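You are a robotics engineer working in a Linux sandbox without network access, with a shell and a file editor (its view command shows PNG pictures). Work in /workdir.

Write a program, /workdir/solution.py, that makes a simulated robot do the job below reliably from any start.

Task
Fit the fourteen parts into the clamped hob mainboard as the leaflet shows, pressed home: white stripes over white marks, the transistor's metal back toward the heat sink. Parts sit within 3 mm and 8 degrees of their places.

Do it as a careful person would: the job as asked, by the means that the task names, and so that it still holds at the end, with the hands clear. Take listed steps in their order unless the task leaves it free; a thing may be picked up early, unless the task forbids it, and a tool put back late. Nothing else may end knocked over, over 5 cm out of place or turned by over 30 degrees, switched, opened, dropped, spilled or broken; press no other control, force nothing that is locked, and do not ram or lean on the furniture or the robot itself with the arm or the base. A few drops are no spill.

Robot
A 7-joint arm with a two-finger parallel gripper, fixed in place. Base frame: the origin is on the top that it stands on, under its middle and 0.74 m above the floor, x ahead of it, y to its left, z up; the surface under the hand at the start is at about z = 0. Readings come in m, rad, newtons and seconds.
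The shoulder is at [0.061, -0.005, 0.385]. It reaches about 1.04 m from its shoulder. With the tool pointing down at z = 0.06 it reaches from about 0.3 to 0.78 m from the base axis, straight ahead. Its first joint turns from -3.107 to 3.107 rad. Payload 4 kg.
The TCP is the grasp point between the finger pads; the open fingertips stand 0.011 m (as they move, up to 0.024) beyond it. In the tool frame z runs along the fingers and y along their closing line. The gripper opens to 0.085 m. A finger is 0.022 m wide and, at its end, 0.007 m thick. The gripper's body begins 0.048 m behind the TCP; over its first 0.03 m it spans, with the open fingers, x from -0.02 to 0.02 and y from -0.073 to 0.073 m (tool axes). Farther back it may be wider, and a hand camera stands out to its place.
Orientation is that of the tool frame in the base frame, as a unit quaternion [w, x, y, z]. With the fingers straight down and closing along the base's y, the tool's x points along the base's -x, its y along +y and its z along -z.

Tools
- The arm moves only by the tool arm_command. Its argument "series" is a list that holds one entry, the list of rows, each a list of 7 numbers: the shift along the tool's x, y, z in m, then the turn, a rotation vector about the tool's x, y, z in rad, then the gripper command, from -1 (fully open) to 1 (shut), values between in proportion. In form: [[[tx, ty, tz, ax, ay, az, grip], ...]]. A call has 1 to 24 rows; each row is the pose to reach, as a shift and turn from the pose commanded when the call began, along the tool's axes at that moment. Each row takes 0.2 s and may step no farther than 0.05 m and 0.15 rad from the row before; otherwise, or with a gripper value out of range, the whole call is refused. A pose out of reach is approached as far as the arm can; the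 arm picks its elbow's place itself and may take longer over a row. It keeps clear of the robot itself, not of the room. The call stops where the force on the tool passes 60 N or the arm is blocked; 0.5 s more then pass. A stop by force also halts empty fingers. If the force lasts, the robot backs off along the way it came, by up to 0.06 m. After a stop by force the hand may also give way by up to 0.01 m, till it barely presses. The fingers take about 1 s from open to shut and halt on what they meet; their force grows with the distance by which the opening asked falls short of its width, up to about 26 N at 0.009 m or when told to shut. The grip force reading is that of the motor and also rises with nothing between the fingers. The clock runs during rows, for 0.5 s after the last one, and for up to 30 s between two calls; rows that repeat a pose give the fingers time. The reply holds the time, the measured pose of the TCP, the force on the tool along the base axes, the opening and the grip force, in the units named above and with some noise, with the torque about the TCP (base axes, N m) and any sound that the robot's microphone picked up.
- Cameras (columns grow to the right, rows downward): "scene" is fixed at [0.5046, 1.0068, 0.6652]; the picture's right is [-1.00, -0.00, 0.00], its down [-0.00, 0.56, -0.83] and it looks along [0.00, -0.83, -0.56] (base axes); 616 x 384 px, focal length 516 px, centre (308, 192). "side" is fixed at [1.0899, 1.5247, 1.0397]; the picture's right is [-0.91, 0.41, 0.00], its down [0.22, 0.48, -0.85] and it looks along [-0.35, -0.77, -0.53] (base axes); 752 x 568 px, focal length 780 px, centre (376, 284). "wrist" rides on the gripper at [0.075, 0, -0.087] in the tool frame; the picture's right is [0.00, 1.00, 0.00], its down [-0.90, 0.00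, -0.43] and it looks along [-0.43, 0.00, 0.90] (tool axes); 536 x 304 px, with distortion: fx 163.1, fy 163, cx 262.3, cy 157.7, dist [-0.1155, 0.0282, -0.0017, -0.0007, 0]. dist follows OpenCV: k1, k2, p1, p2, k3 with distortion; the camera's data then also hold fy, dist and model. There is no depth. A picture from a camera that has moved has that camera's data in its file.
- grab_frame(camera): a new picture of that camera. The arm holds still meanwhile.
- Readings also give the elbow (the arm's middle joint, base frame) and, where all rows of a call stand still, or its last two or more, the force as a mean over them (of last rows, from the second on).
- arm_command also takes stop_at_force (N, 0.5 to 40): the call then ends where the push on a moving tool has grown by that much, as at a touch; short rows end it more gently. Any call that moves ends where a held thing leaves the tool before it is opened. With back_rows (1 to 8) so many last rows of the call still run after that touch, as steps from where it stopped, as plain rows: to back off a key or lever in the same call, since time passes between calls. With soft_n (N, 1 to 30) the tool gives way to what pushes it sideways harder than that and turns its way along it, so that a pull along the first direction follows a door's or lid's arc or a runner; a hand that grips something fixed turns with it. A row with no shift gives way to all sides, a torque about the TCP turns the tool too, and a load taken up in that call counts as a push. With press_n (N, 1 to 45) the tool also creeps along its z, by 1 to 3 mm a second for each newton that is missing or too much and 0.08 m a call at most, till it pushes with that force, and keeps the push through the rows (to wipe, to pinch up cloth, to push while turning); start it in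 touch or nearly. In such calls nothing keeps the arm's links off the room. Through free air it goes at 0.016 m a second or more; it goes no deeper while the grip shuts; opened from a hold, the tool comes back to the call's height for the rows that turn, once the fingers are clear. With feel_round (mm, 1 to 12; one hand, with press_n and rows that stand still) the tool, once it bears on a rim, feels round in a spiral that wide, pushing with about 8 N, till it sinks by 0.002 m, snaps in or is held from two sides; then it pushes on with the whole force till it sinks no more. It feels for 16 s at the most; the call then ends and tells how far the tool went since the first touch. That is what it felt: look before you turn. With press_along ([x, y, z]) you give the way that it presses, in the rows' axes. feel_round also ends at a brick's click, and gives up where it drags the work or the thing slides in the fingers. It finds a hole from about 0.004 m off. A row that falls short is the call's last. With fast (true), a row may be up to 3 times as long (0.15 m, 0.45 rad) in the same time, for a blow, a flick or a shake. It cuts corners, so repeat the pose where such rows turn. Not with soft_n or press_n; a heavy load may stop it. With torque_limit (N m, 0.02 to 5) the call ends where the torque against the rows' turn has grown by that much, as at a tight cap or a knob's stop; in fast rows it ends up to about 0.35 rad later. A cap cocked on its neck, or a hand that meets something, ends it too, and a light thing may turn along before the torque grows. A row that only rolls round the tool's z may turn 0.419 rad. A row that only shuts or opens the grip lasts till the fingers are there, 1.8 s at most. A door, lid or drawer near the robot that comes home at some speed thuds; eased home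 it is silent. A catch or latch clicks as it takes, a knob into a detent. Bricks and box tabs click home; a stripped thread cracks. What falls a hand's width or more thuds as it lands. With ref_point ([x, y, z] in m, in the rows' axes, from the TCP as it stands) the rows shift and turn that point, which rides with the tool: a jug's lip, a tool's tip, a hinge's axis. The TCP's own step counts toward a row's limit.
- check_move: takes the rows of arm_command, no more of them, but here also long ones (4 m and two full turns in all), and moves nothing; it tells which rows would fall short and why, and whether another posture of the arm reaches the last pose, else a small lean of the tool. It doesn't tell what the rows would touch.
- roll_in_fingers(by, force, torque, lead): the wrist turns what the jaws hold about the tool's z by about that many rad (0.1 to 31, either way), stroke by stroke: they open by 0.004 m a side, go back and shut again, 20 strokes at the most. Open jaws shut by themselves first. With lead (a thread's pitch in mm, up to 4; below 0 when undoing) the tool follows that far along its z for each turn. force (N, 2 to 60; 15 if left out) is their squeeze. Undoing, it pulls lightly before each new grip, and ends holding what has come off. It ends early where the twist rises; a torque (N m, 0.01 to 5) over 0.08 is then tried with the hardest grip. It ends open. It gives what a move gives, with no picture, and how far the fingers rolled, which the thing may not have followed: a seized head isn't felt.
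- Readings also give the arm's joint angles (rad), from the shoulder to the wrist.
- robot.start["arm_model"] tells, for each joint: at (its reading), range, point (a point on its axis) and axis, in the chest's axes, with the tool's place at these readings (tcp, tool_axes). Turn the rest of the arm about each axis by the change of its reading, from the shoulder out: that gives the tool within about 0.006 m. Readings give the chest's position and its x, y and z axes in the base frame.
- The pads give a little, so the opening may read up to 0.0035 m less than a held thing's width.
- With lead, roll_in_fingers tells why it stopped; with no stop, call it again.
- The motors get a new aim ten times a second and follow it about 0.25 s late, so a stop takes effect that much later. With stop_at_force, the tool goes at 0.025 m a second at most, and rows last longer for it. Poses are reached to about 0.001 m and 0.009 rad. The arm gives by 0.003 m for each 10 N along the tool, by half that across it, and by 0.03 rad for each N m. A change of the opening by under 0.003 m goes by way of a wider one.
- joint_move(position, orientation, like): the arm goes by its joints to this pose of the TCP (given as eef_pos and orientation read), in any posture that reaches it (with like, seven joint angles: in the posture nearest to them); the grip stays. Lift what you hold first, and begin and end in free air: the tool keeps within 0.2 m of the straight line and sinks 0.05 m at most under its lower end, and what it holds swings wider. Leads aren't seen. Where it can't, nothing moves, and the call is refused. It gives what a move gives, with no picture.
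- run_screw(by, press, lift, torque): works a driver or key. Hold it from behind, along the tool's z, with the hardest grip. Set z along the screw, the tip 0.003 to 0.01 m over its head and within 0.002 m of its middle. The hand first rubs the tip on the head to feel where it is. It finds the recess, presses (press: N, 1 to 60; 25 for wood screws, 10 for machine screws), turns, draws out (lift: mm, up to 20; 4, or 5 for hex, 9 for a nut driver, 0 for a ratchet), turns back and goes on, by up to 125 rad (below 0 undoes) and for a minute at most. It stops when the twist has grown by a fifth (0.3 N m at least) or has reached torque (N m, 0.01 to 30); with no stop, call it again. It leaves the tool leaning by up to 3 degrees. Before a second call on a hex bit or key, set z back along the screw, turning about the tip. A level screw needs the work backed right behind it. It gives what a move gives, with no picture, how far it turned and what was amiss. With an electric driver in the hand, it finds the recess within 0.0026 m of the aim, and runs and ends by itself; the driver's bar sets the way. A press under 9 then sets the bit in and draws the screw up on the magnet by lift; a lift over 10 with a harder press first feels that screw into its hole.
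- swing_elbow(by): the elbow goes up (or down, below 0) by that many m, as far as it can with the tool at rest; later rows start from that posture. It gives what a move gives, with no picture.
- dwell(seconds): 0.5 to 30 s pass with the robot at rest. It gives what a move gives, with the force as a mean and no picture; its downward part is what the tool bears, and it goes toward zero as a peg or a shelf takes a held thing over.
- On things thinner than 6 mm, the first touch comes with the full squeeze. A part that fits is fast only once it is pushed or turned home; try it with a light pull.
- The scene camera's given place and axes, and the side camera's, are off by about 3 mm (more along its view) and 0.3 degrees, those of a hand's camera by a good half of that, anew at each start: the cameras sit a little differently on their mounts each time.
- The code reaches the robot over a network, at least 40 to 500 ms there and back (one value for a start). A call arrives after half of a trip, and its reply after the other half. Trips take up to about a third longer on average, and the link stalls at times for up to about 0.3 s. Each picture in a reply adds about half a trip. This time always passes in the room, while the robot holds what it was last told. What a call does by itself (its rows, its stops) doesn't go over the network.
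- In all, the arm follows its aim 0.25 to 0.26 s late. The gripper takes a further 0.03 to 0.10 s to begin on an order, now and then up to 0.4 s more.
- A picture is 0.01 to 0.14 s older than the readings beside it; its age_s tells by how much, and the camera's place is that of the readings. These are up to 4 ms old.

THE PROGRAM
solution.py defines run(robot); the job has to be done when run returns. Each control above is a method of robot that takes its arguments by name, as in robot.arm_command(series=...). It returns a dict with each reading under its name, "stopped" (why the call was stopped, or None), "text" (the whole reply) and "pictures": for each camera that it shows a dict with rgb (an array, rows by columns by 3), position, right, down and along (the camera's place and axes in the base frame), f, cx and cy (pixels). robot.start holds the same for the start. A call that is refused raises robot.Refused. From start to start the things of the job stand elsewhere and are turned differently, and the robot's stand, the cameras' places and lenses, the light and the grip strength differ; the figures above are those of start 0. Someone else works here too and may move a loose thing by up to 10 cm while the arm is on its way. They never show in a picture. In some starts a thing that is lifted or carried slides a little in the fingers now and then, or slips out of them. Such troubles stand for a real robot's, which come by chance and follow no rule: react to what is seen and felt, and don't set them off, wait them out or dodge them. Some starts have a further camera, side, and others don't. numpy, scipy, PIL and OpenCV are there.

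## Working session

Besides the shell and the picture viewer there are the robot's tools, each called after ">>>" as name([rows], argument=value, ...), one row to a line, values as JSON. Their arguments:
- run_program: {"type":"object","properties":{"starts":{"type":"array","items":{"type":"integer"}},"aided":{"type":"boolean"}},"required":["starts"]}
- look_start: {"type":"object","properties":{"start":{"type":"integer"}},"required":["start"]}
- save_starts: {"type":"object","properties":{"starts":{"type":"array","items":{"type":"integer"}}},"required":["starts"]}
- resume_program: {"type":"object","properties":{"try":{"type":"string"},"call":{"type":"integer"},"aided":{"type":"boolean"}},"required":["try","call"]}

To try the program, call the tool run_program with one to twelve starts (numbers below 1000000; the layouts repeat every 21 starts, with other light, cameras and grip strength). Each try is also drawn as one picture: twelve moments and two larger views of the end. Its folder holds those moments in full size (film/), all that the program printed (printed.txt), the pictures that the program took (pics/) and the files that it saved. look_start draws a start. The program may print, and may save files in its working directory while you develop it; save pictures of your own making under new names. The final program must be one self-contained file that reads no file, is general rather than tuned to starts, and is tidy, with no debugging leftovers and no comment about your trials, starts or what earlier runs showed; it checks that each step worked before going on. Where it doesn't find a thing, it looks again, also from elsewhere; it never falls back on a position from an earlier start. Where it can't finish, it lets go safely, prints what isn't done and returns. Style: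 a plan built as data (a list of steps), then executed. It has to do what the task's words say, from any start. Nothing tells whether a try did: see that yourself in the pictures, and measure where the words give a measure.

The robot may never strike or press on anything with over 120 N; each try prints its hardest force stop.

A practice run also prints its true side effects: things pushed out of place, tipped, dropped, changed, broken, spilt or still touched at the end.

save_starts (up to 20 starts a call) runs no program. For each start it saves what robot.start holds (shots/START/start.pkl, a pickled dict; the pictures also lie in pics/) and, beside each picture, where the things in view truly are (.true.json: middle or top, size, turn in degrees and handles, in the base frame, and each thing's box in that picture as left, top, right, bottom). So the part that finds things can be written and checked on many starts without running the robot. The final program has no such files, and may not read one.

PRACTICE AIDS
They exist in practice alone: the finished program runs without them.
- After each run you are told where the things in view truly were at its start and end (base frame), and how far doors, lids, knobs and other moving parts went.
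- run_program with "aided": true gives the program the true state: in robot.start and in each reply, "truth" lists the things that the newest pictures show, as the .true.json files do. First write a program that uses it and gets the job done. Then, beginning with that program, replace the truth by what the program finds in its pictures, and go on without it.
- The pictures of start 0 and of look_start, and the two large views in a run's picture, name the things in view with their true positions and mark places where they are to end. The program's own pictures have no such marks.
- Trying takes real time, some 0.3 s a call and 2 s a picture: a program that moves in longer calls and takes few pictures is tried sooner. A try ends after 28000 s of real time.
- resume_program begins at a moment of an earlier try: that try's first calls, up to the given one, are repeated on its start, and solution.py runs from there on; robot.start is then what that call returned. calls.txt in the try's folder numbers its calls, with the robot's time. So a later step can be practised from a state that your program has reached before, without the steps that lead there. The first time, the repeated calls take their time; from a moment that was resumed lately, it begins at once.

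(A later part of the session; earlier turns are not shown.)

```bash
cd /workdir && cat src/g_scene.py src/g_travel.py
```

```text
# ---------------------------------------------------------------- what stands where

WORKPLACE = (1.5, 0.9)
UNSEEN_HEIGHT = 0.09  # a thin, shiny top doesn't show, so unknown things count as this tall
COME_IN_FOAM = ('transistor', 'rectifier', 'control card')
SEARCH_ORDER = ('yellow capacitor', 'blue can', 'purple can', 'ring choke', 'transformer', 'heat sink', 'control card',
                'black capacitor', 'grey capacitor', 'rectifier', 'relay', 'transistor', 'buzzer', 'fuse')


class Scene:
    def __init__(self):
        self.parts, self.clutter = parts_list(), []
        self.table = Thing([block('table', 4000, 4000, -30, 0)], frame())
        self.board = Thing(board_solids())
        self.foams, self.tall = [], [Thing(stand_solids(), frame())]

    def things(self, but=()):
        """All that stands on the table, as far as its place is known."""
        return [thing for thing in (self.board, *self.foams, *self.tall, *self.parts) if thing.pose is not None and thing not in but]

    def obstacles(self, but=()):
        return Obstacles([box for thing in self.things(but) for box in thing.boxes()] + self.clutter)

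    def floor(self, height=0.0):
        """The board's frame, at this height over the table."""
        return frame(self.board.pose[:3, :3], (*self.board.pose[:2, 3], height))

    def seats(self, part):
        return [self.board.pose @ frame(turn(angle * DEG * Z), part.seat) for angle in part.turns]

    def loose(self):
        return [part for part in self.parts if not part.fitted]

    def loose_near(self, pose, part, within):
        """The other loose parts that come this close to the part at this pose, the nearest first."""
        box = Obstacles([(pose @ frame(at=part.middle), part.size / 2)])
        others = [(box.distances(apply(other.pose, other.skin)).min(), other) for other in self.loose()
                  if other is not part and other.pose is not None]
        return [other for room, other in sorted(others, key=lambda item: item[0]) if room < within]

    def ground(self, points, but=None):
        """The height of what a thing would rest on at these points."""
        heights = np.zeros(points.shape[:-1])
        fitted = [part for part in self.parts if part.fitted and part is not but]
        for pose, half in self.board.boxes()[:2] + [thing.boxes()[0] for thing in self.foams + fitted]:
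            heights[(np.abs(apply(inverse(pose), points)[..., :2]) < half[:2]).all(-1)] = pose[2, 3] + half[2]
        return heights

    def on_table(self, points, margin=0.0):
        top = self.table.solids[0]
        return (apply(inverse(self.table.pose), points)[..., :2] @ top.out.T < top.offsets[:-2] - margin).all(-1)

    def map_out(self, pictures):
        """Find the table's outline, the wall, the leaflet and the foam blocks; tells whether all are there."""
        unhidden = [np.float32(picture.render([self.table, self.tall[0]])[1] == 'table') for picture in pictures]

        def shows(points, paint):
            seen = np.array([np.where(picture.sample(points, mask) > 0.99, likeness(picture.sample(points), paint) > 1.5, np.nan)
                             for picture, mask in zip(pictures, unhidden)])
            return np.nansum(seen, 0), np.isfinite(seen).sum(0)

        def pink(points):
            count, views = shows(points, 'pink')
            return (2 * count - views) / np.maximum(views, 1)

        def covered(points):
            count, views = shows(points, 'table')
            return np.where(count > 0, -1, (views > 0) * self.on_table(points))

        sheet = Sheet(self.floor(), WORKPLACE, 5 * MM)
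        green = cv2.morphologyEx(np.uint8(shows(sheet.points, 'table')[0] > 0), cv2.MORPH_OPEN, np.ones((9, 9)))
        if not green.any():
            return False
        outline = sheet.local(cv2.approxPolyDP(cv2.convexHull(cv2.findNonZero(green)), 2, True)[:, 0])
        self.table = Thing([Solid('table', outline / MM, -30, 0)], self.floor())
        self.foams = [Thing(foam_solids(), pose) for vote, pose in find_rectangles(pink, self.floor(FOAM_TOP), WORKPLACE, FOAM_SIZE, 3) if vote > 0.55]
        vote, foot = find_rectangles(covered, self.floor() @ frame(at=0.25 * Y), (1.0, 0.5), LEAFLET_FOOT, 1, np.arange(-30, 31, 5) * DEG)[0]
        face = foot @ frame(turn(-LEAFLET_SLANT * X), -Y * LEAFLET_FOOT[1] / 2)
        wall = Thing([block('any', 3000, 100, 0, 900, y=outline[:, 1].max() / MM + 50)], self.floor())
        self.tall[1:] = [wall, Thing(leaflet_solids(), face)]
        debug('map', round(vote, 2), apply(inverse(self.floor()), foot[:3, 3]), len(self.foams))
        return vote > 0.4 and len(self.foams) == 2

    def judge(self, part, place, pictures, count=3, thorough=True):
        """The part's pose near this place as the pictures show it, or None if they don't show the place."""
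        views = views_of(part, place, pictures, [self.table, *self.things([part])], count)
        levels = np.unique(self.ground(place + np.vstack([0 * Z, tube_skin(part.radius / 2, [0], 8)]), part))
        return estimate(part, place, views, levels, self.obstacles([part]), thorough) if views else None

    def match(self, part, pose, pictures):
        """How well the pictures agree with the part at this pose, or None if they don't show it."""
        views = views_of(part, apply(pose, part.middle), pictures, [self.table, *self.things([part])], 3)
        tallies = [view.tally(pose[None], view.shown(pose, part.fine)) for view in views]
        return sum((value * cover).sum() for value, cover in tallies) / (sum(cover.sum() for _, cover in tallies) + 1) if views else None

    def spot(self, pictures, parts, least=0.1, around=None, span=WORKPLACE):
        """Give a rough pose to those of these parts that the pictures show where nothing known stands."""
        sheet = Sheet(self.floor() if around is None else frame(at=around * (1, 1, 0)), span, 2.5 * MM)
        ground = self.ground(sheet.points)
        points = np.dstack([sheet.points[..., :2], ground + 5 * MM])
        shares, total = dict.fromkeys(PAINTS, 0), 3
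        for picture in pictures:
            depth, paints = picture.render([self.table, *self.things()])
            rays = picture.pose[:3, 3] - points
            distance = np.linalg.norm(rays, axis=-1)
            weight = np.float32((picture.sample(points, depth * (paints != 'any')) > distance - 5 * MM) * rays[..., 2] / distance ** 3)
            for paint, purity in purities(picture.rgb, backdrop(picture.rgb, paints)).items():
                shares[paint] += weight * np.nan_to_num(picture.sample(points, purity))
            total += weight
        near = 1 / (1 + (np.maximum(np.linalg.norm(points - self.board.pose[:3, 3], axis=-1) - 0.4, 0) / 0.1) ** 2)
        room = Obstacles([box for thing in self.tall for box in thing.boxes()]).distances(points.reshape(-1, 3)).min(0)
        near *= np.clip(room.reshape(ground.shape) / (12 * MM), 0, 1)
        in_foam = cv2.erode(np.uint8(np.abs(ground - FOAM_TOP) < MM), np.ones((11, 11)))
        for part in sorted(parts, key=lambda part: SEARCH_ORDER.index(part.name)):
            prior = near * (1 + 1.5 * in_foam * (part.name in COME_IN_FOAM))
            for place in part.missed:
                prior = prior * np.where(np.linalg.norm((points - place)[..., :2], axis=-1) < part.radius + 5 * MM, 0.4, 1)
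            self.pick_out(part, pictures, sheet, sum(shares[paint] for paint in part.telling) / total, prior, ground, least)

    def pick_out(self, part, pictures, sheet, evidence, prior, ground, least):
        """Put the part on that patch of its colour which it fits best."""
        inner, outer = np.prod(np.sort(part.size)[1:]) ** 0.5 / 4 / sheet.cell, 1.3 * part.radius / sheet.cell
        votes = prior * (cv2.GaussianBlur(evidence, (0, 0), inner) - cv2.GaussianBlur(evidence, (0, 0), outer))
        for other in self.loose():
            if other.pose is not None:
                cells = sheet.cells(apply(inverse(sheet.pose) @ other.pose, other.hull))
                cv2.fillConvexPoly(votes, cv2.convexHull(np.int32(cells.round())), 0)
        cells = [cell for vote, cell in sheet.peaks(votes, part.radius + 5 * MM, 7) if vote > max(least / 2, 0.3 * votes.max())]
        if part.lost_at is not None:
            cells.append(np.unravel_index(np.linalg.norm(sheet.points - part.lost_at, axis=-1).argmin(), votes.shape)[::-1])
        found = []
        for x, y in cells:
            guess = self.judge(part, np.r_[sheet.points[y, x, :2], ground[y, x] + part.size.min() / 2], pictures, thorough=False)
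            if guess and guess.fit > least and guess.match > 2 * least - 0.3 and votes[y, x] != 0:
                found.append((prior[y, x] * guess.merit, guess, votes[y, x]))
        debug('spot', part.name, [(round(float(v), 2), round(g.match, 2), round(float(r), 2), round(g.fit, 2), apply(inverse(self.floor()), g.pose[:3, 3]).round(3)[:2].tolist()) for r, g, v in found])
        if found:
            part.pose, part.lost_at = max(found, key=lambda item: item[0])[1].pose, None

    def mistaken(self, part, guess, pictures):
        """Tells whether another loose part explains the pictures clearly better than this guess; it is then put there."""
        place, part.pose = apply(guess.pose, part.middle), None
        for other in self.loose():
            if other is not part and 0.6 < other.radius / part.radius < 1.7:
                rival = self.judge(other, place, pictures, thorough=False)
                if rival and rival.match > max(guess.match + 0.1, 0.4) and rival.merit > max(guess.merit, 0.25):
                    other.pose = rival.pose
                    return True
        part.pose = guess.pose
        return False

    def find_clutter(self, pictures):
        """Box in whatever else stands about: columns that look strange and that no picture sees through."""
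        sheet, sights = Sheet(self.floor(), WORKPLACE, 5 * MM), []
        for picture in pictures:
            depth, paints = picture.render([self.table, *self.things()])
            strange = np.uint8(backdrop(picture.rgb, paints) < 1)
            plain = 1 - cv2.dilate(strange | np.uint8(paints == 'any'), np.ones((4, 4)))
            sights.append((picture, depth * plain, cv2.dilate(cv2.erode(strange, np.ones((2, 2))), np.ones((5, 5)))))
        ground = self.ground(sheet.points)
        known = Obstacles([box for thing in self.things(self.foams) for box in thing.boxes()])
        room = np.array([known.distances(row).min(0) for row in np.dstack([sheet.points[..., :2], ground + 5 * MM])])
        standing, heights = self.on_table(sheet.points, 0.03) & (room > 12 * MM), np.zeros(ground.shape)
        for rise in np.arange(5, 120, 10) * MM:
            points = np.dstack([sheet.points[..., :2], ground + rise])
            through = sum(picture.sample(points, depth) > np.linalg.norm(points - picture.pose[:3, 3], axis=-1)
                          for picture, depth, _ in sights)
            odd = sum(picture.sample(points, strange) > 0.5 for picture, _, strange in sights)
            standing &= (through == 0) & (odd > (rise < 0.01))
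            heights[standing] = ground[standing] + (rise + 10 * MM if rise < 0.11 else 0.3)
        raised = cv2.erode(np.uint8(ground > 0), np.ones((5, 5))) > 0
        bare = cv2.erode(np.uint8(ground == 0), np.ones((5, 5))) > 0
        _, labels, stats, _ = cv2.connectedComponentsWithStats(np.uint8(bare & (heights > 0)))
        heights = np.where((labels > 0) & (stats[labels, cv2.CC_STAT_AREA] > 4), np.maximum(heights, UNSEEN_HEIGHT), heights * raised)
        self.clutter = []
        for row, line in enumerate(heights.reshape(len(heights) // 2, 2, -1, 2).max((1, 3))):
            for height, run in itertools.groupby(range(len(line)), line.__getitem__):
                if height:
                    run = list(run)
                    middle = sheet.place((run[0] + run[-1] + 0.5, 2 * row + 0.5)) + Z * height / 2
                    self.clutter.append((frame(sheet.pose[:3, :3], middle), np.array([len(run) * sheet.cell, sheet.cell, height / 2])))

# ---------------------------------------------------------------- travelling and looking

def route(arm, goal, joints, obstacles, points, calm=0):
    """Tool poses from the arm's aim up, across and down to the goal, turning as the joints would on the way there.

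    On a calm route the tool stands upright and at an easy reach for most of the way."""
    kinematics = arm.kinematics
    start, end = kinematics.bearing(arm.aim), kinematics.bearing(goal)

    def attitude(share):
        T = kinematics.forward(arm.joints + share * (joints - arm.joints))[0]
        return turn(-kinematics.bearing(T)[0] * Z) @ T[:3, :3]

    first, last = (turn_vector(attitude(share).T @ turn(-bearing[0] * Z) @ T[:3, :3])
                   for share, bearing, T in ((0, start, arm.aim), (1, end, goal)))
    length = max(gap(arm.aim, goal)[0], 0.2 * np.abs(joints - arm.joints).max()) + 0.3 * calm
    shares, path = np.linspace(0, 1, 3 + int(length / 0.015)), []
    for share in shares:
        bearing = start + share * (end - start)
        T = kinematics.pose(bearing)
        T[:3, :3] = turn(bearing[0] * Z) @ attitude(share) @ turn(first + share * (last - first))
        bearing, weight = kinematics.bearing(T), calm * min(1, 4 * share, 4 - 4 * share)
        bearing[1] += weight * (np.clip(bearing[1], 0.38, 0.62) - bearing[1])
        bearing[3:5] *= 1 - weight
        path.append(obstacles.above(kinematics.pose(bearing), points, min(0.035, 0.009 + 0.4 * length * min(share, 1 - share))))
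    heights = np.array([T[2, 3] for T in path])
    for i, T in enumerate(path):
        T[2, 3] = (heights - 0.015 * np.maximum(np.abs(np.arange(len(path)) - i) - 2, 0)).max()
    rising = arm.line(arm.aim, path[0], 0.02) + [path[0]] if path[0][2, 3] > arm.aim[2, 3] + MM else []
    poses = [path[0]]
    for T, ahead in zip(path[1:], path[2:] + [None]):
        if ahead is None or len(arm.line(poses[-1], ahead, 0.04)) > 1:
            poses += arm.line(poses[-1], T, 0.04)
    if path[-1][2, 3] > goal[2, 3] + MM:
        poses += [path[-1]] * 2 + arm.line(path[-1], goal, 0.015)
    return rising, poses[1:] + [goal] * 2


def detour(arm, goal, joints, obstacles, points):
    """Postures that lead by the joints from above the arm's aim to above the goal, clear of the obstacles."""
    kinematics = arm.kinematics
    for lifts in sorted(lattice(*[(0, 0.04, 0.09, 0.16, 0.26)] * 2), key=sum):
        tops = [obstacles.above(shifted(T, lift * Z), points, 0.03) for T, lift in zip((arm.aim, goal), lifts)]
        first, last = (kinematics.track(posture, arm.line(T, top)) for posture, T, top in zip((arm.joints, joints), (arm.aim, goal), tops))
        if first is not None and last is not None:
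            postures = np.linspace(first, last, 4 * int(np.ceil(np.abs(last - first).max() / 0.8 + 0.01)) + 1)
            if all(obstacles.clearance(apply(kinematics.forward(posture)[0], points), 0.03, 2) > 0.022 for posture in postures):
                return tops[0], postures[4::4]
    return None


def travel(arm, goal, obstacles, opening=None, load=(), onward=()):
    """Take the tool to the goal clear of the obstacles, setting the opening on the way; tells whether it is there."""
    kinematics = arm.kinematics
    openings = [arm.width] if opening is None else np.linspace(arm.width, opening, 4)
    points = np.vstack([HAND, *map(finger_points, openings), np.reshape(load, (-1, 3))])
    grip = arm.grip if opening is None else grip_for(opening)

    def sound(joints, poses):
        reached = kinematics.track(joints, [*poses, *onward])
        return reached is not None and abs(reached[4]) < 2.4 and abs(reached[2]) < 1.2 and kinematics.margin(reached) > 0.07

    def postures():
        found = [item for item in kinematics.postures(goal) if sound(item[1], [goal])]
        return [joints for _, joints in sorted(found, key=lambda item: np.linalg.norm(item[1] - arm.joints) - 6 * item[0])]

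    for calm, joints in itertools.product((0, 0.6, 1), postures()[:3]):
        rising, poses = route(arm, goal, joints, obstacles, points, calm)
        if max(T[2, 3] for T in poses) < max(arm.aim[2, 3], goal[2, 3], 0.2) + 0.2 and sound(arm.joints, rising + poses):
            debug('travel', calm, len(poses), arm.joints.round(2), joints.round(2))
            if arm.follow(rising + poses, [arm.grip] * len(rising) + [grip] * len(poses)):
                return arm.rest()
            debug('SHORT', arm.joints.round(2), arm.reply['text'][:200])
            if arm.stopped:
                return False
            break
    for joints in postures():
        if plan := detour(arm, goal, joints, obstacles, points):
            debug('DETOUR', len(plan[1]), plan[0][2, 3].round(2), arm.joints.round(2), joints.round(2))
            arm.move(plan[0], step=0.03)
            if all(arm.jump(kinematics.forward(posture)[0], posture) for posture in plan[1]):
                rising, poses = route(arm, goal, joints, obstacles, points)
                if arm.follow(rising + poses, [arm.grip] * len(rising) + [grip] * len(poses)):
                    return arm.rest()
            if arm.stopped:
                return False
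    debug('NOWAY', (arm.aim, arm.joints, goal, points, list(onward), obstacles.back, obstacles.half, arm.width) if 'Fake' in str(type(arm.robot)) else len(postures()))
    return False


def viewpoint(arm, camera, target, direction, radius, distances, obstacles):
    """A tool pose from which the hand camera sees this ball from about that direction, as close as may be."""
    options = []
    ways = [unit(turn(swerve * Z) @ direction + steeper * Z)
            for swerve in (0, 0.5, -0.5) for steeper in (0, 0.6, 2)]
    if direction[2] > 0.95:
        ways = [direction] + [unit(Z + lean * turn(angle * Z) @ X) for angle in np.arange(8) * np.pi / 4 for lean in (0.3, 0.7)]
    for yaw, pitch in lattice(np.arange(16) * np.pi / 8, np.array([-15, 0, 18, 34]) * DEG):
        R = turn(yaw * Z) @ turn(pitch * Y) @ DOWNWARD
        effort = 0.12 * gap(frame(R), arm.aim)[1]
        for way in ways:
            x, y, z = -way @ R @ camera[:3, :3]
            for distance in distances:
                extent = np.arctan(radius / distance)
                if z > 0.5 and abs(np.arctan(x / z)) < min(0.67, 1 - extent) and extent - 0.8 < np.arctan(y / z) < 0.1 - extent:
                    cost = np.log(distance) + 1.2 * np.arccos(min(way @ direction, 1)) + effort + 0.2 * abs(x / z)
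                    options.append((cost, R, target + distance * way))
    sight = np.linspace(0.25, 1, 12)[:, None]
    for _, R, eye in sorted(options, key=lambda option: option[0]):
        T = frame(R, eye - R @ camera[:3, 3])
        if arm.kinematics.ease(T) > 0.15 and obstacles.shortfall(T, [LOOK_OPENING], 0.014, 0.018) <= 0 \
                and obstacles.distances(target + sight * (eye - target) + 0.004 * Z).min(initial=1) > -0.002:
            return T
    return None
```

```bash
cd /workdir && cat src/h_plan.py
```

```text
# ---------------------------------------------------------------- planning a part's next move

PLAY = 4 * MM
TIGHT_PLAY = 2 * MM
GRAZE = 0.9 * MM * Z  # the fingers may come this much nearer to what is under them
OVER_CLIPS = 10.2 * MM
STAGING_TIERS = (  # the hand's sideways rolls, the fingers' play, their clearance and the least spread of their contact
    ((0,), PLAY, 1.5 * MM, 1.5 * MM), ((0,), TIGHT_PLAY, 0.7 * MM, 0.8 * MM),
    ((8, -8, 15, -15, 22, -22), 2 * PLAY, 1.5 * MM, 1.2 * MM), ((0,), MM, -0.7 * MM, 0.6 * MM))
BARE_TABLE = Obstacles([])
FOAM_EDGE = Obstacles([(frame(at=0.1 * Y), (0.1, 0.1, FOAM_TOP))])


@dataclass
class Move:
    """A grip, the room that the fingers get on each side before they shut, and the part's pose then and at the end."""
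    score: float
    grip: Grip
    play: float
    source: np.ndarray
    goal: np.ndarray


@dataclass
class Rest:
    """A way for a part to rest: its pose at a site, what stands round it there, and the moves that fit it from there."""
    pose: np.ndarray
    around: Obstacles
    exits: list
    worth: float


class Planner:
    def __init__(self, scene, kinematics, part):
        self.scene, self.kinematics, self.part, self.obstacles = scene, kinematics, part, scene.obstacles([part])
        self.rests = {}

    def ease(self, pose, axes):
        """How well the arm reaches the part at this pose with these tool axes, and the place above it."""
        tool = pose @ frame(axes, self.part.middle - 0.015 * axes[:, 2])
        return min(self.kinematics.ease(tool), self.kinematics.ease(shifted(tool, 0.06 * Z)))

    def reaches(self, tool):
        return all(self.kinematics.postures(shifted(tool, height * Z)) for height in (0, 0.05))

    def doubt(self, axes):
        """A grip like one that has failed is tried last."""
        return 2.5 * sum(np.trace(axes.T @ other) > 2.85 for other in self.part.failed)

    def fittings(self, pose, around, reachable=True):
        """Moves from this pose straight to the seat, the best first."""
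        part, options, moves = self.part, [], []
        for axes, _ in tool_axes(part, pose, (0,) if part.shape == 'rod' else (0, 15, -15, 30, -30, 45, -50, -56, -61, -65)):
            upright = 1 if part.shape == 'rod' else -axes[2, 2]
            for seat in self.scene.seats(part) if upright > np.cos(46 * DEG) and abs(axes[2, 1]) < 0.5 or part.shape == 'rod' else ():
                if part.shape == 'rod':
                    seat = shifted(seat, Z * OVER_CLIPS) @ turned(frame(), X * np.arctan2(pose[2, 1], pose[2, 2]), part.middle)
                ease = min(self.ease(seat, axes), self.ease(pose, axes) if reachable else 1)
                if ease > 0.05:
                    options.append((3 * ease + 7 * upright - self.doubt(axes), axes, seat))
        for score, axes, seat in sorted(options, key=lambda option: -option[0]):
            if len(moves) < 6:
                grip = best_grip(part, axes, [(shifted(pose, GRAZE), around, PLAY, 1.5 * MM), (seat, self.obstacles, TIGHT_PLAY, 0.6 * MM)], 1.1 * MM)
                if grip and self.reaches(seat @ grip.hand) and (not reachable or self.reaches(pose @ grip.hand)):
                    moves.append(Move(score + grip.hold - 2 * (grip.width > 0.06), grip, PLAY, pose, seat))
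        return sorted(moves, key=lambda move: -move.score)

    def slants(self):
        """The part's directions that may point up when it leans on a foam block's edge."""
        part = self.part
        angle = (58 if part.size[1] < 8 * MM else 42) * DEG
        return [np.array([0, side * np.cos(angle), np.sin(angle)]) for side in (1, -1)
                if part.shape in ('box', 'ring') and not part.stands and part.size[2] * np.sin(angle) > FOAM_TOP + 2 * MM]

    def ways_to_rest(self, axis, on_side):
        """The part's directions that may point up when fingers closing along this axis set it down."""
        part, up = self.part, self.part.pose[2, :3]
        if part.shape == 'rod':
            return [unit(up * (0, 1, 1))]
        if part.shape == 'can':
            sides = tube_skin(1, [0], 8) if abs(axis[2]) > 0.5 else [np.cross(Z, axis), np.cross(axis, Z)]
        else:
            sides = [Y, -Y] + [X, -X] * int(part.shape == 'box' and (abs(up[0]) > 0.6 or part.size[1] > 0.01)) + self.slants()
        ends = [-Z] * int(part.shape == 'can' or not self.topples(up) and (up[2] < -0.6 or abs(up[0]) > 0.6)) + [Z] * int(part.stands and up[2] > 0.6)
        tipped = [unit(up * (1, 0, 1) + 0.6 * side * Y) for side in (1, -1) if self.topples(up)]
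        return [way for way in [*sides, *ends * (not on_side)] if abs(way @ axis) < 0.1] + tipped

    def topples(self, up):
        """Tells whether the part, with this direction up, stands on a narrow side and falls flat once it is tipped."""
        part = self.part
        return part.shape in ('box', 'ring') and abs(up[1]) < 0.6 and up[2] < 0.25 and part.size[1] < 0.5 * np.abs(up * (1, 0, 1)) @ part.size

    def rest(self, up):
        """The part set down with this direction up, on the bare table or leaning on an edge that runs along x."""
        part, R, propped = self.part, swing(up, Z), 0.3 < up[2] < 0.95
        pose = resting(part, (turn(np.pi * (propped and R[1, 2] < 0) * Z) @ R)[None], np.zeros(3), 0)[0]
        if propped:
            points = apply(pose, part.fine[0])
            pose = shifted(pose, -Y * points[points[:, 2] < FOAM_TOP, 1].max())
        around = FOAM_EDGE if propped else BARE_TABLE
        falls = abs(up[1]) > 0.3 and self.topples(up)
        exits = [] if falls else self.fittings(pose, around, False)
        leads_on = up[2] < -0.9 or up @ part.pose[2, :3] < 0.9 if part.shape == 'can' else (abs(up[1]) > 0.9 or falls) and bool(self.slants())
        worth = 0.5 * exits[0].score - 1.8 * propped - abs(up[0]) * (part.shape == 'box') if exits else -1.5 if leads_on else -4
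        return Rest(pose, around, exits, worth - 2 * sum(up @ other > 0.95 for other in part.rested))

    def edges(self):
        """Free sites along the foam blocks' edges, with y pointing into the block."""
        scene, sites = self.scene, []
        for foam, quarter, along in itertools.product(scene.foams, range(4), (0, 0.025, -0.025, 0.045, -0.045)):
            out = FOAM_SIZE[1 - quarter % 2] / 2
            site = foam.pose @ frame(turn(quarter * 90 * DEG * Z)) @ frame(at=(along, -out, -FOAM_TOP))
            room = scene.obstacles([self.part, foam]).distances(apply(site, [(0, -0.012, 0.01), (0, 0.012, 0.025)])).min()
            if room > self.part.radius + 0.012 and scene.on_table(site[:3, 3], 0.07):
                sites.append(site)
        return sites

    def spots(self):
        """Free places on the table, the best first."""
        points = Sheet(self.scene.floor(), (0.96, 0.66), 0.03).points.reshape(-1, 3)
        room = self.obstacles.distances(points + 0.01 * Z).min(0) - self.part.radius
        reach = np.linalg.norm(points[:, :2] - self.kinematics.shoulder[:2], axis=1)
        cost = (np.linalg.norm(points - self.scene.board.pose[:3, 3], axis=1) + 0.3 * np.linalg.norm(points - self.part.pose[:3, 3], axis=1)
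                - 6 * np.minimum(room, 0.05) + 2 * np.maximum(np.abs(reach - 0.5) - 0.1, 0))
        order = np.argsort(cost)
        return points[order][(self.scene.on_table(points, 0.1) & (room > 0.015))[order]][:40]

    def setting_down(self, grip, rest):
        """The best free place for this way of resting, from which one of its exits can be taken."""
        def room(pose, grip):
            tool = pose @ grip.hand
            tool = shifted(tool, (3 + 7 * abs(tool[2, 1])) * MM * Z)
            return self.obstacles.shortfall(tool, [min(grip.width + 0.02, STROKE)], 3 * MM, 6 * MM) <= 0

        found = []
        groups = [self.edges()] if rest.around is FOAM_EDGE else [[frame(turn(yaw * DEG * Z), spot) for yaw in range(0, 360, 30)] for spot in self.spots()]
        for number, sites in enumerate(groups):
            for pose in (site @ rest.pose for site in sites):
                ease = self.ease(pose, grip.hand[:3, :3])
                if ease > 0.15 and room(pose, grip):
                    distance, turning = gap(pose, self.part.pose)
                    onward = [move.score + 5 * after for move in rest.exits[:4]
                              if (after := self.ease(pose, move.grip.hand[:3, :3])) > 0.15 and room(pose, move.grip)]
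                    if onward or not rest.exits:
                        found.append((3 * ease + max(onward, default=0) - 0.15 * turning - distance - 0.03 * number, pose))
            if found and number >= 9:
                break
        return max(found, key=lambda item: item[0])[1] if found else None

    def shifts(self, on_side, rolls):
        """Ways to take the part up and lay it down, the best first; a hand rolled sideways tips the part as it shuts."""
        part, options = self.part, []
        for (axes, tilt), roll in itertools.product(tool_axes(part, part.pose, (0, 15, -15, 30, -30, 42, -42, -50, -58)), rolls):
            source = turned(part.pose, roll * DEG * np.cross(Z, part.pose[:3, :3] @ axes[:, 1]), apply(part.pose, part.middle))
            ease = self.ease(source, axes)
            for up in self.ways_to_rest(axes[:, 1], on_side) if ease > 0 else ():
                lean = np.arccos(np.clip(-axes[:, 2] @ up, -1, 1))
                if lean < 59 * DEG:
                    key = tuple(up.round(1))
                    rest = self.rests[key] = self.rests.get(key) or self.rest(up)
                    cost = (tilt * DEG) ** 2 + lean ** 2 + 0.2 * abs(roll) + 2.5 * abs(axes[2, 1]) + self.doubt(axes)
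                    options.append((rest.worth + 3 * ease - cost, axes, source, rest))
        return sorted(options, key=lambda option: -option[0])

    def staging(self, on_side=False):
        """The best move that sets the part down elsewhere, so that it can be fitted from there."""
        for worth, (rolls, play, clear, least) in itertools.product((-3, -np.inf), STAGING_TIERS):
            grips, counts = [], collections.Counter()
            for score, axes, source, rest in self.shifts(on_side, rolls):
                if len(grips) < 12 and counts[id(rest)] < 5 and rest.worth > worth:
                    places = [(shifted(source, GRAZE * clear / (1.5 * MM)), self.obstacles, play, clear), (rest.pose, rest.around, PLAY, MM)]
                    grip = best_grip(self.part, axes, places, least)
                    if grip and self.reaches(source @ grip.hand):
                        grips.append((score + 0.7 * grip.hold - 2 * (grip.width > 0.06), grip, source, rest))
                        counts[id(rest)] += 1
            for score, grip, source, rest in sorted(grips, key=lambda item: -item[0]):
                goal = self.setting_down(grip, rest)
                if goal is not None:
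                    return Move(score, grip, play, source, goal)
        return None

    def pressing(self, seat, start):
        """The tool's pose with the shut fingertips on top of the part at this seat, and the point that bears on it."""
        part, options = self.part, []
        for yaw, lean in lattice((90, -90, 0, 180), (0, 8, -8, 16, -16, 26, -26)):
            axes = turn(yaw * DEG * Z) @ DOWNWARD @ turn(lean * DEG * Y)
            tip = np.array([-np.sign(axes[2, 0].round(3)) * PAD / 2 * (part.shape in ('box', 'can')), 0, fingertip(0)])
            tool = seat @ frame(axes, part.size[2] * Z - axes @ tip)
            lack = self.obstacles.shortfall(tool, [0], 1.2 * MM, 5 * MM)
            ease = min(self.kinematics.ease(tool), self.kinematics.ease(shifted(tool, 0.04 * Z)), 0.2)
            cost = 0.004 * abs(lean) + 0.05 * (yaw in (0, 180)) + 300 * max(lack, 0) + 0.005 * gap(tool, start)[1]
            options.append((ease - cost, tool, tip))
        return max(options, key=lambda option: option[0])[1:]
```

```bash
cd /workdir && cat src/i_job.py dev/dbg.py dev/tail.py
```

```text
# ---------------------------------------------------------------- the job

CLOSE = (0.065, 0.08, 0.1, 0.125, 0.16, 0.2, 0.26)
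ATTEMPTS = 12
LIGHT_PUSH = 2.5


class Trouble(Exception):
    pass


class Job:
    def __init__(self, robot):
        self.robot, self.arm, self.scene = robot, Arm(robot), Scene()
        self.gains, self.mount, self.overview, self.surveys = np.ones(3), np.zeros(6), [], 0
        self.camera = inverse(self.arm.pose) @ Picture(robot.start['pictures']['wrist'], self.gains).pose

    # ---- looking

    def picture(self, balance=False):
        data = self.robot.grab_frame(camera='wrist')['pictures']['wrist']
        self.gains = white_balance(data['rgb']) if balance else self.gains
        return tag(Picture(data, self.gains, Thing(hand_solids(self.arm.width), self.arm.pose)).mounted(self.mount), self)

    def look(self, target, direction, radius, distances, cover=0.0, balance=False):
        """A picture of this place in a list, or none; all that is lower than the cover counts as in the way."""
        obstacles = self.scene.obstacles()
        obstacles.table += cover
        goal = viewpoint(self.arm, self.camera, target, unit(direction), radius, distances, obstacles)
        if goal is None:
            debug('NO VIEW', target, direction)
            return []
        if not travel(self.arm, goal, obstacles, LOOK_OPENING):
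            debug('NO TRAVEL', target, direction, self.arm.stopped)
            self.arm.rise(0.03)
            return []
        return [self.picture(balance)]

    def find_board(self):
        scene, arm = self.scene, self.arm
        data = self.robot.start['pictures']['scene']
        guesses = [pose[:3, 3] for vote, pose in boards_in(Picture(data, white_balance(data['rgb'])), (0.1, 0), 1.6) if vote > 0.55]
        guesses += [arm.kinematics.pose([azimuth, 0.38, 0, 0, 0, 0])[:3, 3] for azimuth in (0, -0.8, -1.6, 0.8, 1.6)]
        arm.rise(max(0, 0.34 - arm.aim[2, 3]))
        for place in guesses:
            for picture in self.look(place, Z, 0.13, (0.45,), 0.28, balance=True):
                vote, pose = boards_in(picture, place, 0.8)[0]
                debug('board', round(vote, 2), pose[:3, 3])
                if vote > 0.6:
                    scene.board.pose = pose
                    scene.tall.append(Thing([block('any', 3000, 100, 0, 900, y=300)], scene.floor()))
                    return
        raise Trouble('the board is not to be seen')

    def map_table(self):
        """From high up, find the leaflet, the wall and the foam blocks."""
        self.overview = []
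        for places in (((-0.42, 0.05), (0, 0), (0.42, 0.05)), ((0.3, -0.15), (-0.3, -0.15), (-0.5, 0.1))):
            for u, v in places:
                self.overview += self.look(apply(self.scene.floor(), (u, v, 0)), Z, 0.13, (0.42, 0.48), 0.28)
            if self.overview and self.scene.map_out(self.overview):
                return
        if len(self.scene.tall) < 3:
            raise Trouble('the table is not to be seen')

    def measure_board(self):
        """Find the board's exact place and the camera's mounting error from the holes."""
        scene, holes = self.scene, np.vstack([part.pins + part.seat for part in self.scene.parts])
        for swerve in (0, 1.0, 2.0):
            pictures = self.look(scene.board.pose[:3, 3], Z, 0.09, (0.22, 0.26, 0.3), 0.05)
            for vote, pose in boards_in(pictures[0], scene.board.pose[:3, 3], 0.4)[:1] if pictures else ():
                scene.board.pose = pose if vote > 0.6 else scene.board.pose
            for u, way in ((-0.05, -0.35 * Y), (0.05, 0.4 * X), (0.03, -0.4 * Y), (-0.03, -0.4 * X)):
                direction = scene.board.pose[:3, :3] @ (Z + turn(swerve * Z) @ way)
                pictures += self.look(apply(scene.board.pose, (u, 0, 0)), direction, 0.065, (0.14, 0.17, 0.21), 0.05)
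            if len(pictures) > 2:
                board, mount, share = calibrate(pictures, scene.board.pose, holes)
                debug('CAL', board[:3, 3], mount * 1000, share)
                if share > 0.45:
                    scene.board.pose, self.mount = board, mount
                    return
        raise Trouble("the board's holes are not to be seen")

    def survey(self):
        """Look the table over and find all loose parts anew."""
        scene, pictures = self.scene, []
        if self.surveys:
            self.map_table()
        du, dv, lower = ((0, 0, 0), (0.05, 0.04, 0.04), (-0.05, -0.04, 0.04))[self.surveys % 3]
        self.surveys += 1
        for u, v in ((-0.14, -0.16), (-0.4, -0.16), (-0.4, 0.16), (-0.14, 0.08), (0.14, 0.08), (0.4, 0.16), (0.42, -0.08), (0.14, -0.12)):
            place = apply(scene.floor(), (u + du, v + dv, 0.01))
            pictures += self.look(place, Z, 0.07, np.array([0.21, 0.26, 0.33]) - lower, UNSEEN_HEIGHT * (self.surveys == 1))
        for foam in scene.foams:
            front = turn(0.5 * np.sign(du) * Z) @ -scene.board.pose[:3, 1]
            pictures += self.look(foam.pose[:3, 3], Z + 0.9 * front, 0.07, (0.16, 0.2, 0.25), 0.05)
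        scene.map_out([picture.mounted(self.mount) for picture in self.overview] + pictures)
        for part in scene.loose():
            part.lose(None if part.pose is None else apply(part.pose, part.middle))
        scene.spot(pictures, scene.loose())
        scene.find_clutter(pictures)
        note('survey', self, None, self.overview + pictures)
        debug('   errors', [(part.name, truth_text(scene, part, part.pose)[:28]) for part in scene.parts if part.pose is not None and truth_off(scene, part) > 0.008])
        debug('SURVEY', self.arm.reply['time'], len(pictures), [part.name for part in scene.parts if part.pose is None], len(scene.clutter))

    def search(self, part):
        """Look for a lost part round where it was last, and else all over the table."""
        place, part.lost_at = part.lost_at, None
        if place is not None:
            place, pictures = np.r_[place[:2], 0.01], []
            for lean in tube_skin(0.5, [1], 3):
                pictures += self.look(place, lean, 0.09, (0.19, 0.23, 0.28), 0.05)
            self.scene.spot(pictures, [part], 0.22, place, (0.36, 0.36))
            note('search', self, part, pictures)
        if part.pose is None:
            self.survey()
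        if part.pose is None:
            raise Trouble('it is not to be seen')

    def inspect(self, part):
        """Find the part's exact pose from close by, and correct those of its neighbours."""
        scene, pictures, guess = self.scene, [], None
        if part.pose is None:
            self.search(part)
        side = unit(part.pose[:3, 1 if part.shape != 'rod' and abs(part.pose[2, 2]) > 0.7 else 2] * (1, 1, 0))
        side = np.cross(Z, part.pose[:3, 0]) if part.shape == 'rod' else side
        for directions in ((Z, side, -side), (np.cross(Z, side), np.cross(side, Z))):
            for direction in directions:
                pictures += self.look(apply(part.pose, part.middle), direction + 0.8 * Z, part.radius, CLOSE)
            for _ in range(2):
                place = apply(part.pose, part.middle)
                guess = scene.judge(part, place, pictures, 5)
                if guess is None or guess.fit < 0.12:
                    break
                part.pose = guess.pose
                if np.linalg.norm(apply(part.pose, part.middle) - place) < 8 * MM:
                    break
            debug('inspect', part.name, len(pictures), guess and (round(guess.fit, 2), round(guess.match, 2), round(guess.lead, 3), guess.leaning, pose_text(scene, part, guess.pose), truth_text(scene, part, guess.pose)))
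            note('inspect', self, part, pictures)
            if guess is None or guess.fit < 0.12 or guess.match > 0.4 and guess.lead > part.lead and len(pictures) > 2:
                break
        place = apply(part.pose, part.middle)
        if guess is None or guess.fit < 0.2 or guess.match < 0.22 or guess.match < 0.45 and scene.mistaken(part, guess, pictures):
            part.lose(place if all(np.linalg.norm(place - other) > 0.03 for other in part.missed) else None)
            part.missed.append(place)
            raise Trouble('it is not where it seemed to be')
        doubtful = [other for other in scene.loose() if other is not part]
        for other in scene.loose_near(part.pose, part, 0.06):
            better = scene.judge(other, apply(other.pose, other.middle), pictures, 3)
            if better and better.fit > 0.3:
                other.pose = better.pose
                doubtful.remove(other)
        before = [other.pose for other in doubtful]
        scene.spot(pictures, doubtful, 0.33, place, (0.14, 0.14))
        [debug('RELOCATED', other.name, pose_text(scene, other, other.pose), truth_text(scene, other, other.pose)) for other, pose in zip(doubtful, before) if other.pose is not pose]
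        return guess

    # ---- handling

    def approach(self, goal, obstacles, opening=None, load=()):
        """Bring the tool to rest straight above the goal, clear of everything."""
        arm = self.arm
        points = np.vstack([HAND, finger_points(arm.width if opening is None else opening), np.reshape(load, (-1, 3))])
        hover = obstacles.above(goal, points, 10 * MM)
        if not travel(arm, hover, obstacles, opening, load, [goal]):
            raise Trouble(arm.stopped or 'the arm finds no way there')
        return hover[2, 3] - goal[2, 3]

    def descend(self, goal, point, heights, force=3):
        """Bring this point of the tool down to these heights over its goal in turn; tells whether nothing was met."""
        for height in heights:
            ok = self.arm.steer(shifted(goal, Z * height * MM), point, step=4 * MM, stop_at_force=force)
            debug('  descend', height, (-self.arm.miss(goal, point) * 1000).round(1), round(gap(goal, self.arm.pose)[1], 3), ok)
            if not ok:
                return False
        return True

    def pick(self, part, move):
        """Take the part up; gives its pose in the tool's frame."""
        arm, grip, goal = self.arm, move.grip, move.source @ move.grip.hand
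        opening, tips = min(grip.width + 2 * move.play, STROKE), Z * fingertip(grip.width)
        rise = self.approach(goal, self.scene.obstacles(), opening)
        match = self.scene.match(part, part.pose, [self.picture()])
        debug('hover', match, arm.width, opening)
        part.doubted = match is not None and match < 0.05 and not part.doubted
        if part.doubted:
            raise Trouble('it has been moved')
        self.descend(goal, tips, (rise / MM - 5, 3, 0))
        if arm.pose[2, 3] > goal[2, 3] + 3 * MM:
            debug('early', (arm.pose[:3, 3] - goal[:3, 3]) * 1000, arm.force)
            arm.rise(rise)
            raise Trouble('the fingers met something')
        if not arm.stopped and np.linalg.norm(arm.miss(goal, tips)) > 0.6 * MM:
            self.descend(goal, tips, [0])
        arm.open_to(0, wait=1)
        off = inverse(goal) @ arm.pose
        debug('shut', arm.width, grip.width, off[:3, 3] * 1000, arm.force)
        if not -3.5 * MM - PIN * abs(grip.hand[2, 1]) < arm.width - grip.width < 3 * MM:
            arm.open_to(max(opening, arm.width + 4 * MM))
            arm.rise(rise)
            raise Trouble('the fingers did not shut on it as they should')
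        arm.rise(rise)
        return inverse(grip.hand @ frame(turn(turn_vector(off[:3, :3]) * Y), off[:3, 3] * (1, 0, 1)))

    def carry(self, part, held, pose):
        """Bring the held part to rest above this pose; gives the tool's pose for it, and the height above that."""
        self.check_hold(part)
        goal = pose @ inverse(held)
        try:
            return goal, self.approach(goal, self.scene.obstacles([part]), load=apply(held, part.skin))
        finally:
            self.check_hold(part)

    def check_hold(self, part):
        if self.arm.width < 1.5 * MM or 'left the tool' in str(self.arm.stopped):
            part.lose(self.arm.pose[:3, 3])
            self.arm.open_to(LOOK_OPENING)
            self.arm.rise(0.02)
            raise Trouble('it slipped out of the fingers')

    def let_go(self, play, rise):
        arm = self.arm
        arm.ease_off()
        arm.open_to(min(arm.width + 2 * play + MM, STROKE))
        arm.rise(rise)

    def set_down(self, part, held, move):
        goal, rise = self.carry(part, held, move.goal)
        if self.descend(goal, apply(held, part.middle), [2], 2):
            self.arm.move(shifted(self.arm.aim, -12 * MM * Z), step=MM, rest=0, stop_at_force=2)
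        debug('down', (self.arm.pose[:3, 3] - goal[:3, 3]) * 1000, self.arm.force, self.arm.stopped)
        part.pose = self.arm.pose @ held
        self.let_go(PLAY, rise)

    def slide(self, way, reach):
        """Slide the pins lightly over the board for this far; tells whether they sink or are held up before that."""
        arm = self.arm
        start, level = arm.pose[:3, 3] @ way, arm.pose[2, 3]
        for _ in range(4 + int(reach / MM)):
            arm.press(LIGHT_PUSH, 4, 1.1 * MM * way)
            level = max(level, arm.pose[2, 3])
            debug('  slide', (-arm.miss(*self.dbg[:2]) * 1000 @ self.dbg[2]).round(1), (arm.force @ self.dbg[2]).round(1), arm.reply['wrist_torque'][2])
            if level - arm.pose[2, 3] > 0.9 * MM or -arm.force @ way > 1.6 + 0.45 * arm.force[2]:
                return True
            if arm.pose[:3, 3] @ way - start > reach:
                break
        return False

    def caught(self, across):
        """Press on the pins; tells whether they snap home, or stand in holes that hold them from both sides."""
        arm = self.arm
        arm.ease_off(LIGHT_PUSH)
        arm.press(9)
        debug('pressed', (-arm.miss(*self.dbg[:2]) * 1000 @ self.dbg[2]).round(1), (arm.force @ self.dbg[2]).round(1), arm.reply['wrist_torque'][2], arm.snapped)
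        if not arm.snapped:
            arm.ease_off(LIGHT_PUSH)
        return arm.snapped or self.slide(across, 1.8 * MM) and self.slide(-across, 2.6 * MM)

    def feel_holes(self, home, pins, firm):
        """Set the pins down where their holes should be, and feel round for them; tells whether they are in."""
        arm, across = self.arm, unit(home[:3, 1] * (1, 1, 0))
        ahead = np.cross(Z, across)
        self.dbg = home, pins, np.c_[across, ahead, Z]
        if self.descend(home, pins, (max(-arm.miss(home, pins)[2] / MM, 13), 9)):
            arm.move(shifted(arm.aim, -10 * MM * Z), step=0.7 * MM, rest=0, stop_at_force=2.5)
        debug('touch', (-arm.miss(*self.dbg[:2]) * 1000 @ self.dbg[2]).round(1), bool(arm.stopped))
        if firm and (arm.press(9) or arm.press(12, 3, feel_round=4)):
            debug('firm', (-arm.miss(*self.dbg[:2]) * 1000 @ self.dbg[2]).round(1), arm.reply['text'].split('time:')[0][:150])
            return True
        if self.caught(across):
            return True
        for place in (0 * ahead, 4 * MM * ahead, -4 * MM * ahead):
            way = (arm.miss(home, pins) + place) * (1, 1, 0)
            if self.slide(unit(way), np.linalg.norm(way) - 0.5 * MM) and self.caught(across):
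                return True
        return False

    def push_home(self, part, seat):
        """Press the part that stands in its holes or on its clips home with the shut fingertips."""
        arm = self.arm
        home, tip = Planner(self.scene, arm.kinematics, part).pressing(seat, arm.aim)
        rise = self.approach(home, self.scene.obstacles(), 0)
        if self.descend(home, tip, (rise / MM, -arm.miss(home, tip)[2] / MM - 6)):
            arm.move(shifted(arm.aim, Z * arm.miss(home, tip)[2]), step=MM, rest=0, stop_at_force=2.5)
        debug('top touch', (-arm.miss(home, tip) * 1000).round(1), bool(arm.stopped), round(np.arccos(-home[2, 2]) / DEG))
        for force, options in ((10, {}), (14, {'feel_round': 1.5}), (22, {}), (30, {})) if arm.stopped else ():
            if not arm.snapped and arm.miss(home, tip)[2] < MM:
                arm.press(force, **options)
                debug('top press', force, (-arm.miss(home, tip) * 1000).round(1), arm.force, arm.snapped)
        arm.rise(rise + max(arm.force[2], 0) / STIFFNESS)

    def finish(self, part, seat):
        """Press the released part home unless it has snapped in already."""
        if not self.arm.snapped:
            self.push_home(part, seat)
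        if not self.arm.snapped:
            raise Trouble('it did not snap home')
        part.pose, part.fitted = seat, True

    def plug_in(self, part, held, move):
        """Feel the pins into their holes and press the part home."""
        arm, seat, pins = self.arm, move.goal, apply(held, -PIN * Z)
        home, rise = self.carry(part, held, seat)
        inhand(self, part, held)
        arm.snapped = False
        if not self.feel_holes(home, pins, move.grip.hold > 2.2):
            arm.ease_off()
            arm.rise(rise)
            inhand(self, part, held)
            raise Trouble('the pins do not find their holes')
        part.pose = shifted(seat, Z * PIN * (not arm.snapped))
        self.let_go(TIGHT_PLAY, rise)
        self.finish(part, seat)

    def clip_in(self, part, held, move):
        """Lay the fuse on its clips and press it in."""
        arm, over = self.arm, move.goal
        goal, rise = self.carry(part, held, over)
        arm.snapped = False
        if self.descend(goal, apply(held, part.middle), (7, 4, 3)):
            arm.move(shifted(arm.aim, -8 * MM * Z), step=MM, rest=0, stop_at_force=2)
        debug('on clips', (arm.pose[:3, 3] - goal[:3, 3]) * 1000, arm.force)
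        part.pose = shifted(over, -2 * MM * Z)
        self.let_go(TIGHT_PLAY, rise)
        self.finish(part, shifted(self.scene.seats(part)[0], 2 * MM * Z))

    def transfer(self, part, move, finish):
        """Pick the part up and finish with it; if that fails, it goes back to where it was."""
        origin = part.pose
        debug('move', part.name, finish.__name__, round(move.score, 1), round(move.grip.hold, 1), move.grip.width, move.play, (move.grip.hand[:3, :3]).round(1)[:, 1:].T.tolist(), pose_text(self.scene, part, move.goal))
        part.failed.append(move.grip.hand[:3, :3])
        held = self.pick(part, move)
        try:
            finish(part, held, move)
        except Trouble:
            if self.arm.grip == 1 and self.arm.width > 1.5 * MM:
                self.set_down(part, held, replace(move, goal=origin))
            raise
        part.failed.pop()

    def set_aside(self, part, on_side=False):
        move = Planner(self.scene, self.arm.kinematics, part).staging(on_side)
        if move:
            self.transfer(part, move, self.set_down)
            part.failed = []
            part.rested.append(move.goal[2, :3])
        return move is not None

    def advance(self, part):
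        """Bring the part one move nearer to being fitted."""
        scene, seat = self.scene, self.scene.seats(part)[0]
        for other in scene.loose_near(seat, part, 14 * MM)[:1]:
            self.inspect(other)
            if other in scene.loose_near(seat, part, 14 * MM) and self.set_aside(other):
                return
        guess = self.inspect(part)
        blind = part.shape == 'can' and part.pose[2, 2] > 0.9 and guess.lead < 0.02
        askew = guess.leaning and (abs(part.pose[2, 0]) > 0.1 or part.shape == 'can')
        planner = Planner(scene, self.arm.kinematics, part)
        moves = [] if askew or blind else planner.fittings(part.pose, planner.obstacles)
        if (not moves or moves[0].score < 6) and self.set_aside(part, blind):
            return
        if moves:
            return self.transfer(part, moves[0], self.clip_in if part.shape == 'rod' else self.plug_in)
        for other in scene.loose_near(part.pose, part, 0.05) + scene.loose_near(seat, part, 0.05):
            self.inspect(other)
            if self.set_aside(other):
                return
        part.lose(None)
        raise Trouble('the fingers find no hold on it')

    def fit(self, name):
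        part = next(part for part in self.scene.parts if part.name == name)
        for _ in range(ATTEMPTS):
            debug('=====', name, self.arm.reply['time'])
            try:
                self.advance(part)
            except Trouble as trouble:
                print(f'{name}: {trouble}; trying again')
                debug('TROUBLE', trouble)
            if part.fitted:
                return
        raise Trouble(f'the {name} is not fitted')

    def withdraw(self):
        self.arm.rise(max(0, 0.16 - self.arm.aim[2, 3]))


def run(robot):
    job = Job(robot)
    plan = [(job.find_board,), (job.map_table,), (job.measure_board,), (job.survey,),
            *[(job.fit, part.name) for part in job.scene.parts]]
    for action, *arguments in plan:
        try:
            action(*arguments)
        except Trouble as trouble:
            print(f'Not done: {trouble}')
            if action != job.fit:
                break
    job.withdraw()
    print('Not fitted:', [part.name for part in job.scene.parts if not part.fitted])
import pickle, time, sys, traceback
np.set_printoptions(precision=4,suppress=True,linewidth=200,legacy='1.25')
LOG=[]; NOTES=[]; TRUTH={}
DBG=open('debug.txt','w')
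def debug(*a): print('#%d'%len(LOG),*a,file=DBG,flush=True)
TN={'heat sink':'heat sink','transistor':'power transistor','rectifier':'rectifier module','black capacitor':'black film capacitor','ring choke':'ring choke','transformer':'small transformer','grey capacitor':'grey film capacitor','control card':'control card','relay':'white relay','yellow capacitor':'yellow film capacitor','fuse':'ceramic fuse','buzzer':'buzzer','purple can':'purple can capacitor','blue can':'blue can capacitor'}
def pose_text(scene,part,T): L=inverse(scene.floor())@T; return 'at %s up %s yaw %d'%((apply(L,part.middle)*1000).round(1).tolist(),L[2,:3].round(2).tolist(),np.arctan2(L[1,0],L[0,0])/DEG)
def truth_off(scene,part):
    t=TRUTH.get(TN[part.name]); return 0 if t is None else np.linalg.norm(apply(part.pose,part.centre)-t['centre'])
def truth_text(scene,part,T):
    t=TRUTH.get(TN[part.name])
    if t is None: return ''
    return 'ERR %s dyaw %d tilt %d/%d'%(((apply(T,part.centre)-t['centre'])*1000).round(1).tolist(),(np.arctan2(T[1,0],T[0,0])/DEG-t['yaw']+90)%360-90,np.arccos(np.clip(T[2,2],-1,1))/DEG,t['tilt'])
def tag(p,job): p.call=len(LOG); p.meta=(len(LOG),job.arm.pose.copy(),job.arm.width); return p
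def note(kind,job,part,pictures):
    s=job.scene
    NOTES.append(dict(kind=kind,call=len(LOG),part=part and part.name,pics=[p.meta for p in pictures],gains=job.gains,mount=job.mount,board=s.board.pose,table=(s.table.solids[0].outline,s.table.pose),foams=[f.pose for f in s.foams],tall=[t.pose for t in s.tall],wall=s.tall[1].centre,clutter=s.clutter,poses={p.name:(p.pose,p.fitted) for p in s.parts},truth=dict(TRUTH)))
class Rec:
    def __init__(s,robot):
        s.r=robot; s.start=robot.start; s.Refused=robot.Refused
        for t in s.start.get('truth',[]): TRUTH[t['name']]=t
    def __getattr__(s,name):
        def f(**k):
            if len(LOG)>1300: raise RuntimeError('watchdog')
            try: r=getattr(s.r,name)(**k)
            except s.Refused as e: LOG.append((name,k,{})); debug('REFUSED',name,e); raise
            LOG.append((name,k,{a:b for a,b in r.items() if a!='pictures'}))
            for t in r.get('truth',[]): TRUTH[t['name']]=t
            if r.get('stopped') and 'stop_at_force' not in k: debug('STOP',r['stopped'],r['force'])
            if r.get('heard') and r['heard']!='snap': debug('HEARD',r['heard'])
            return r
        return f

def inhand(job,part,held):
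    if 'Fake' in str(type(job.robot)): return
    TRUTH.pop(TN[part.name],None); p=job.picture(); T=job.arm.pose@held; t=TRUTH.get(TN[part.name])
    note('inhand',job,part,[p]); NOTES[-1]['held']=held
    if t is not None:
        a=unit(job.arm.pose[:3,1]*(1,1,0)); M=np.c_[a,np.cross(Z,a),Z]
        debug('inhand',part.name,((t['centre']-apply(T,part.centre))*1000@M).round(1),'dyaw',round((t['yaw']-np.arctan2(T[1,0],T[0,0])/DEG+90)%180-90),'tilt',t['tilt'],'toolz',(job.arm.pose[:3,2]@M).round(1),'match',job.scene.match(part,T,[p]))

_run=run
def run(robot):
    t0=time.time()
    try: _run(Rec(robot))
    except Exception: traceback.print_exc(file=sys.stdout); traceback.print_exc(file=DBG)
    finally:
        pickle.dump((LOG,NOTES),open('log.pkl','wb')); print('cpu',round(time.process_time()),'wall',round(time.time()-t0),'calls',len(LOG))
```

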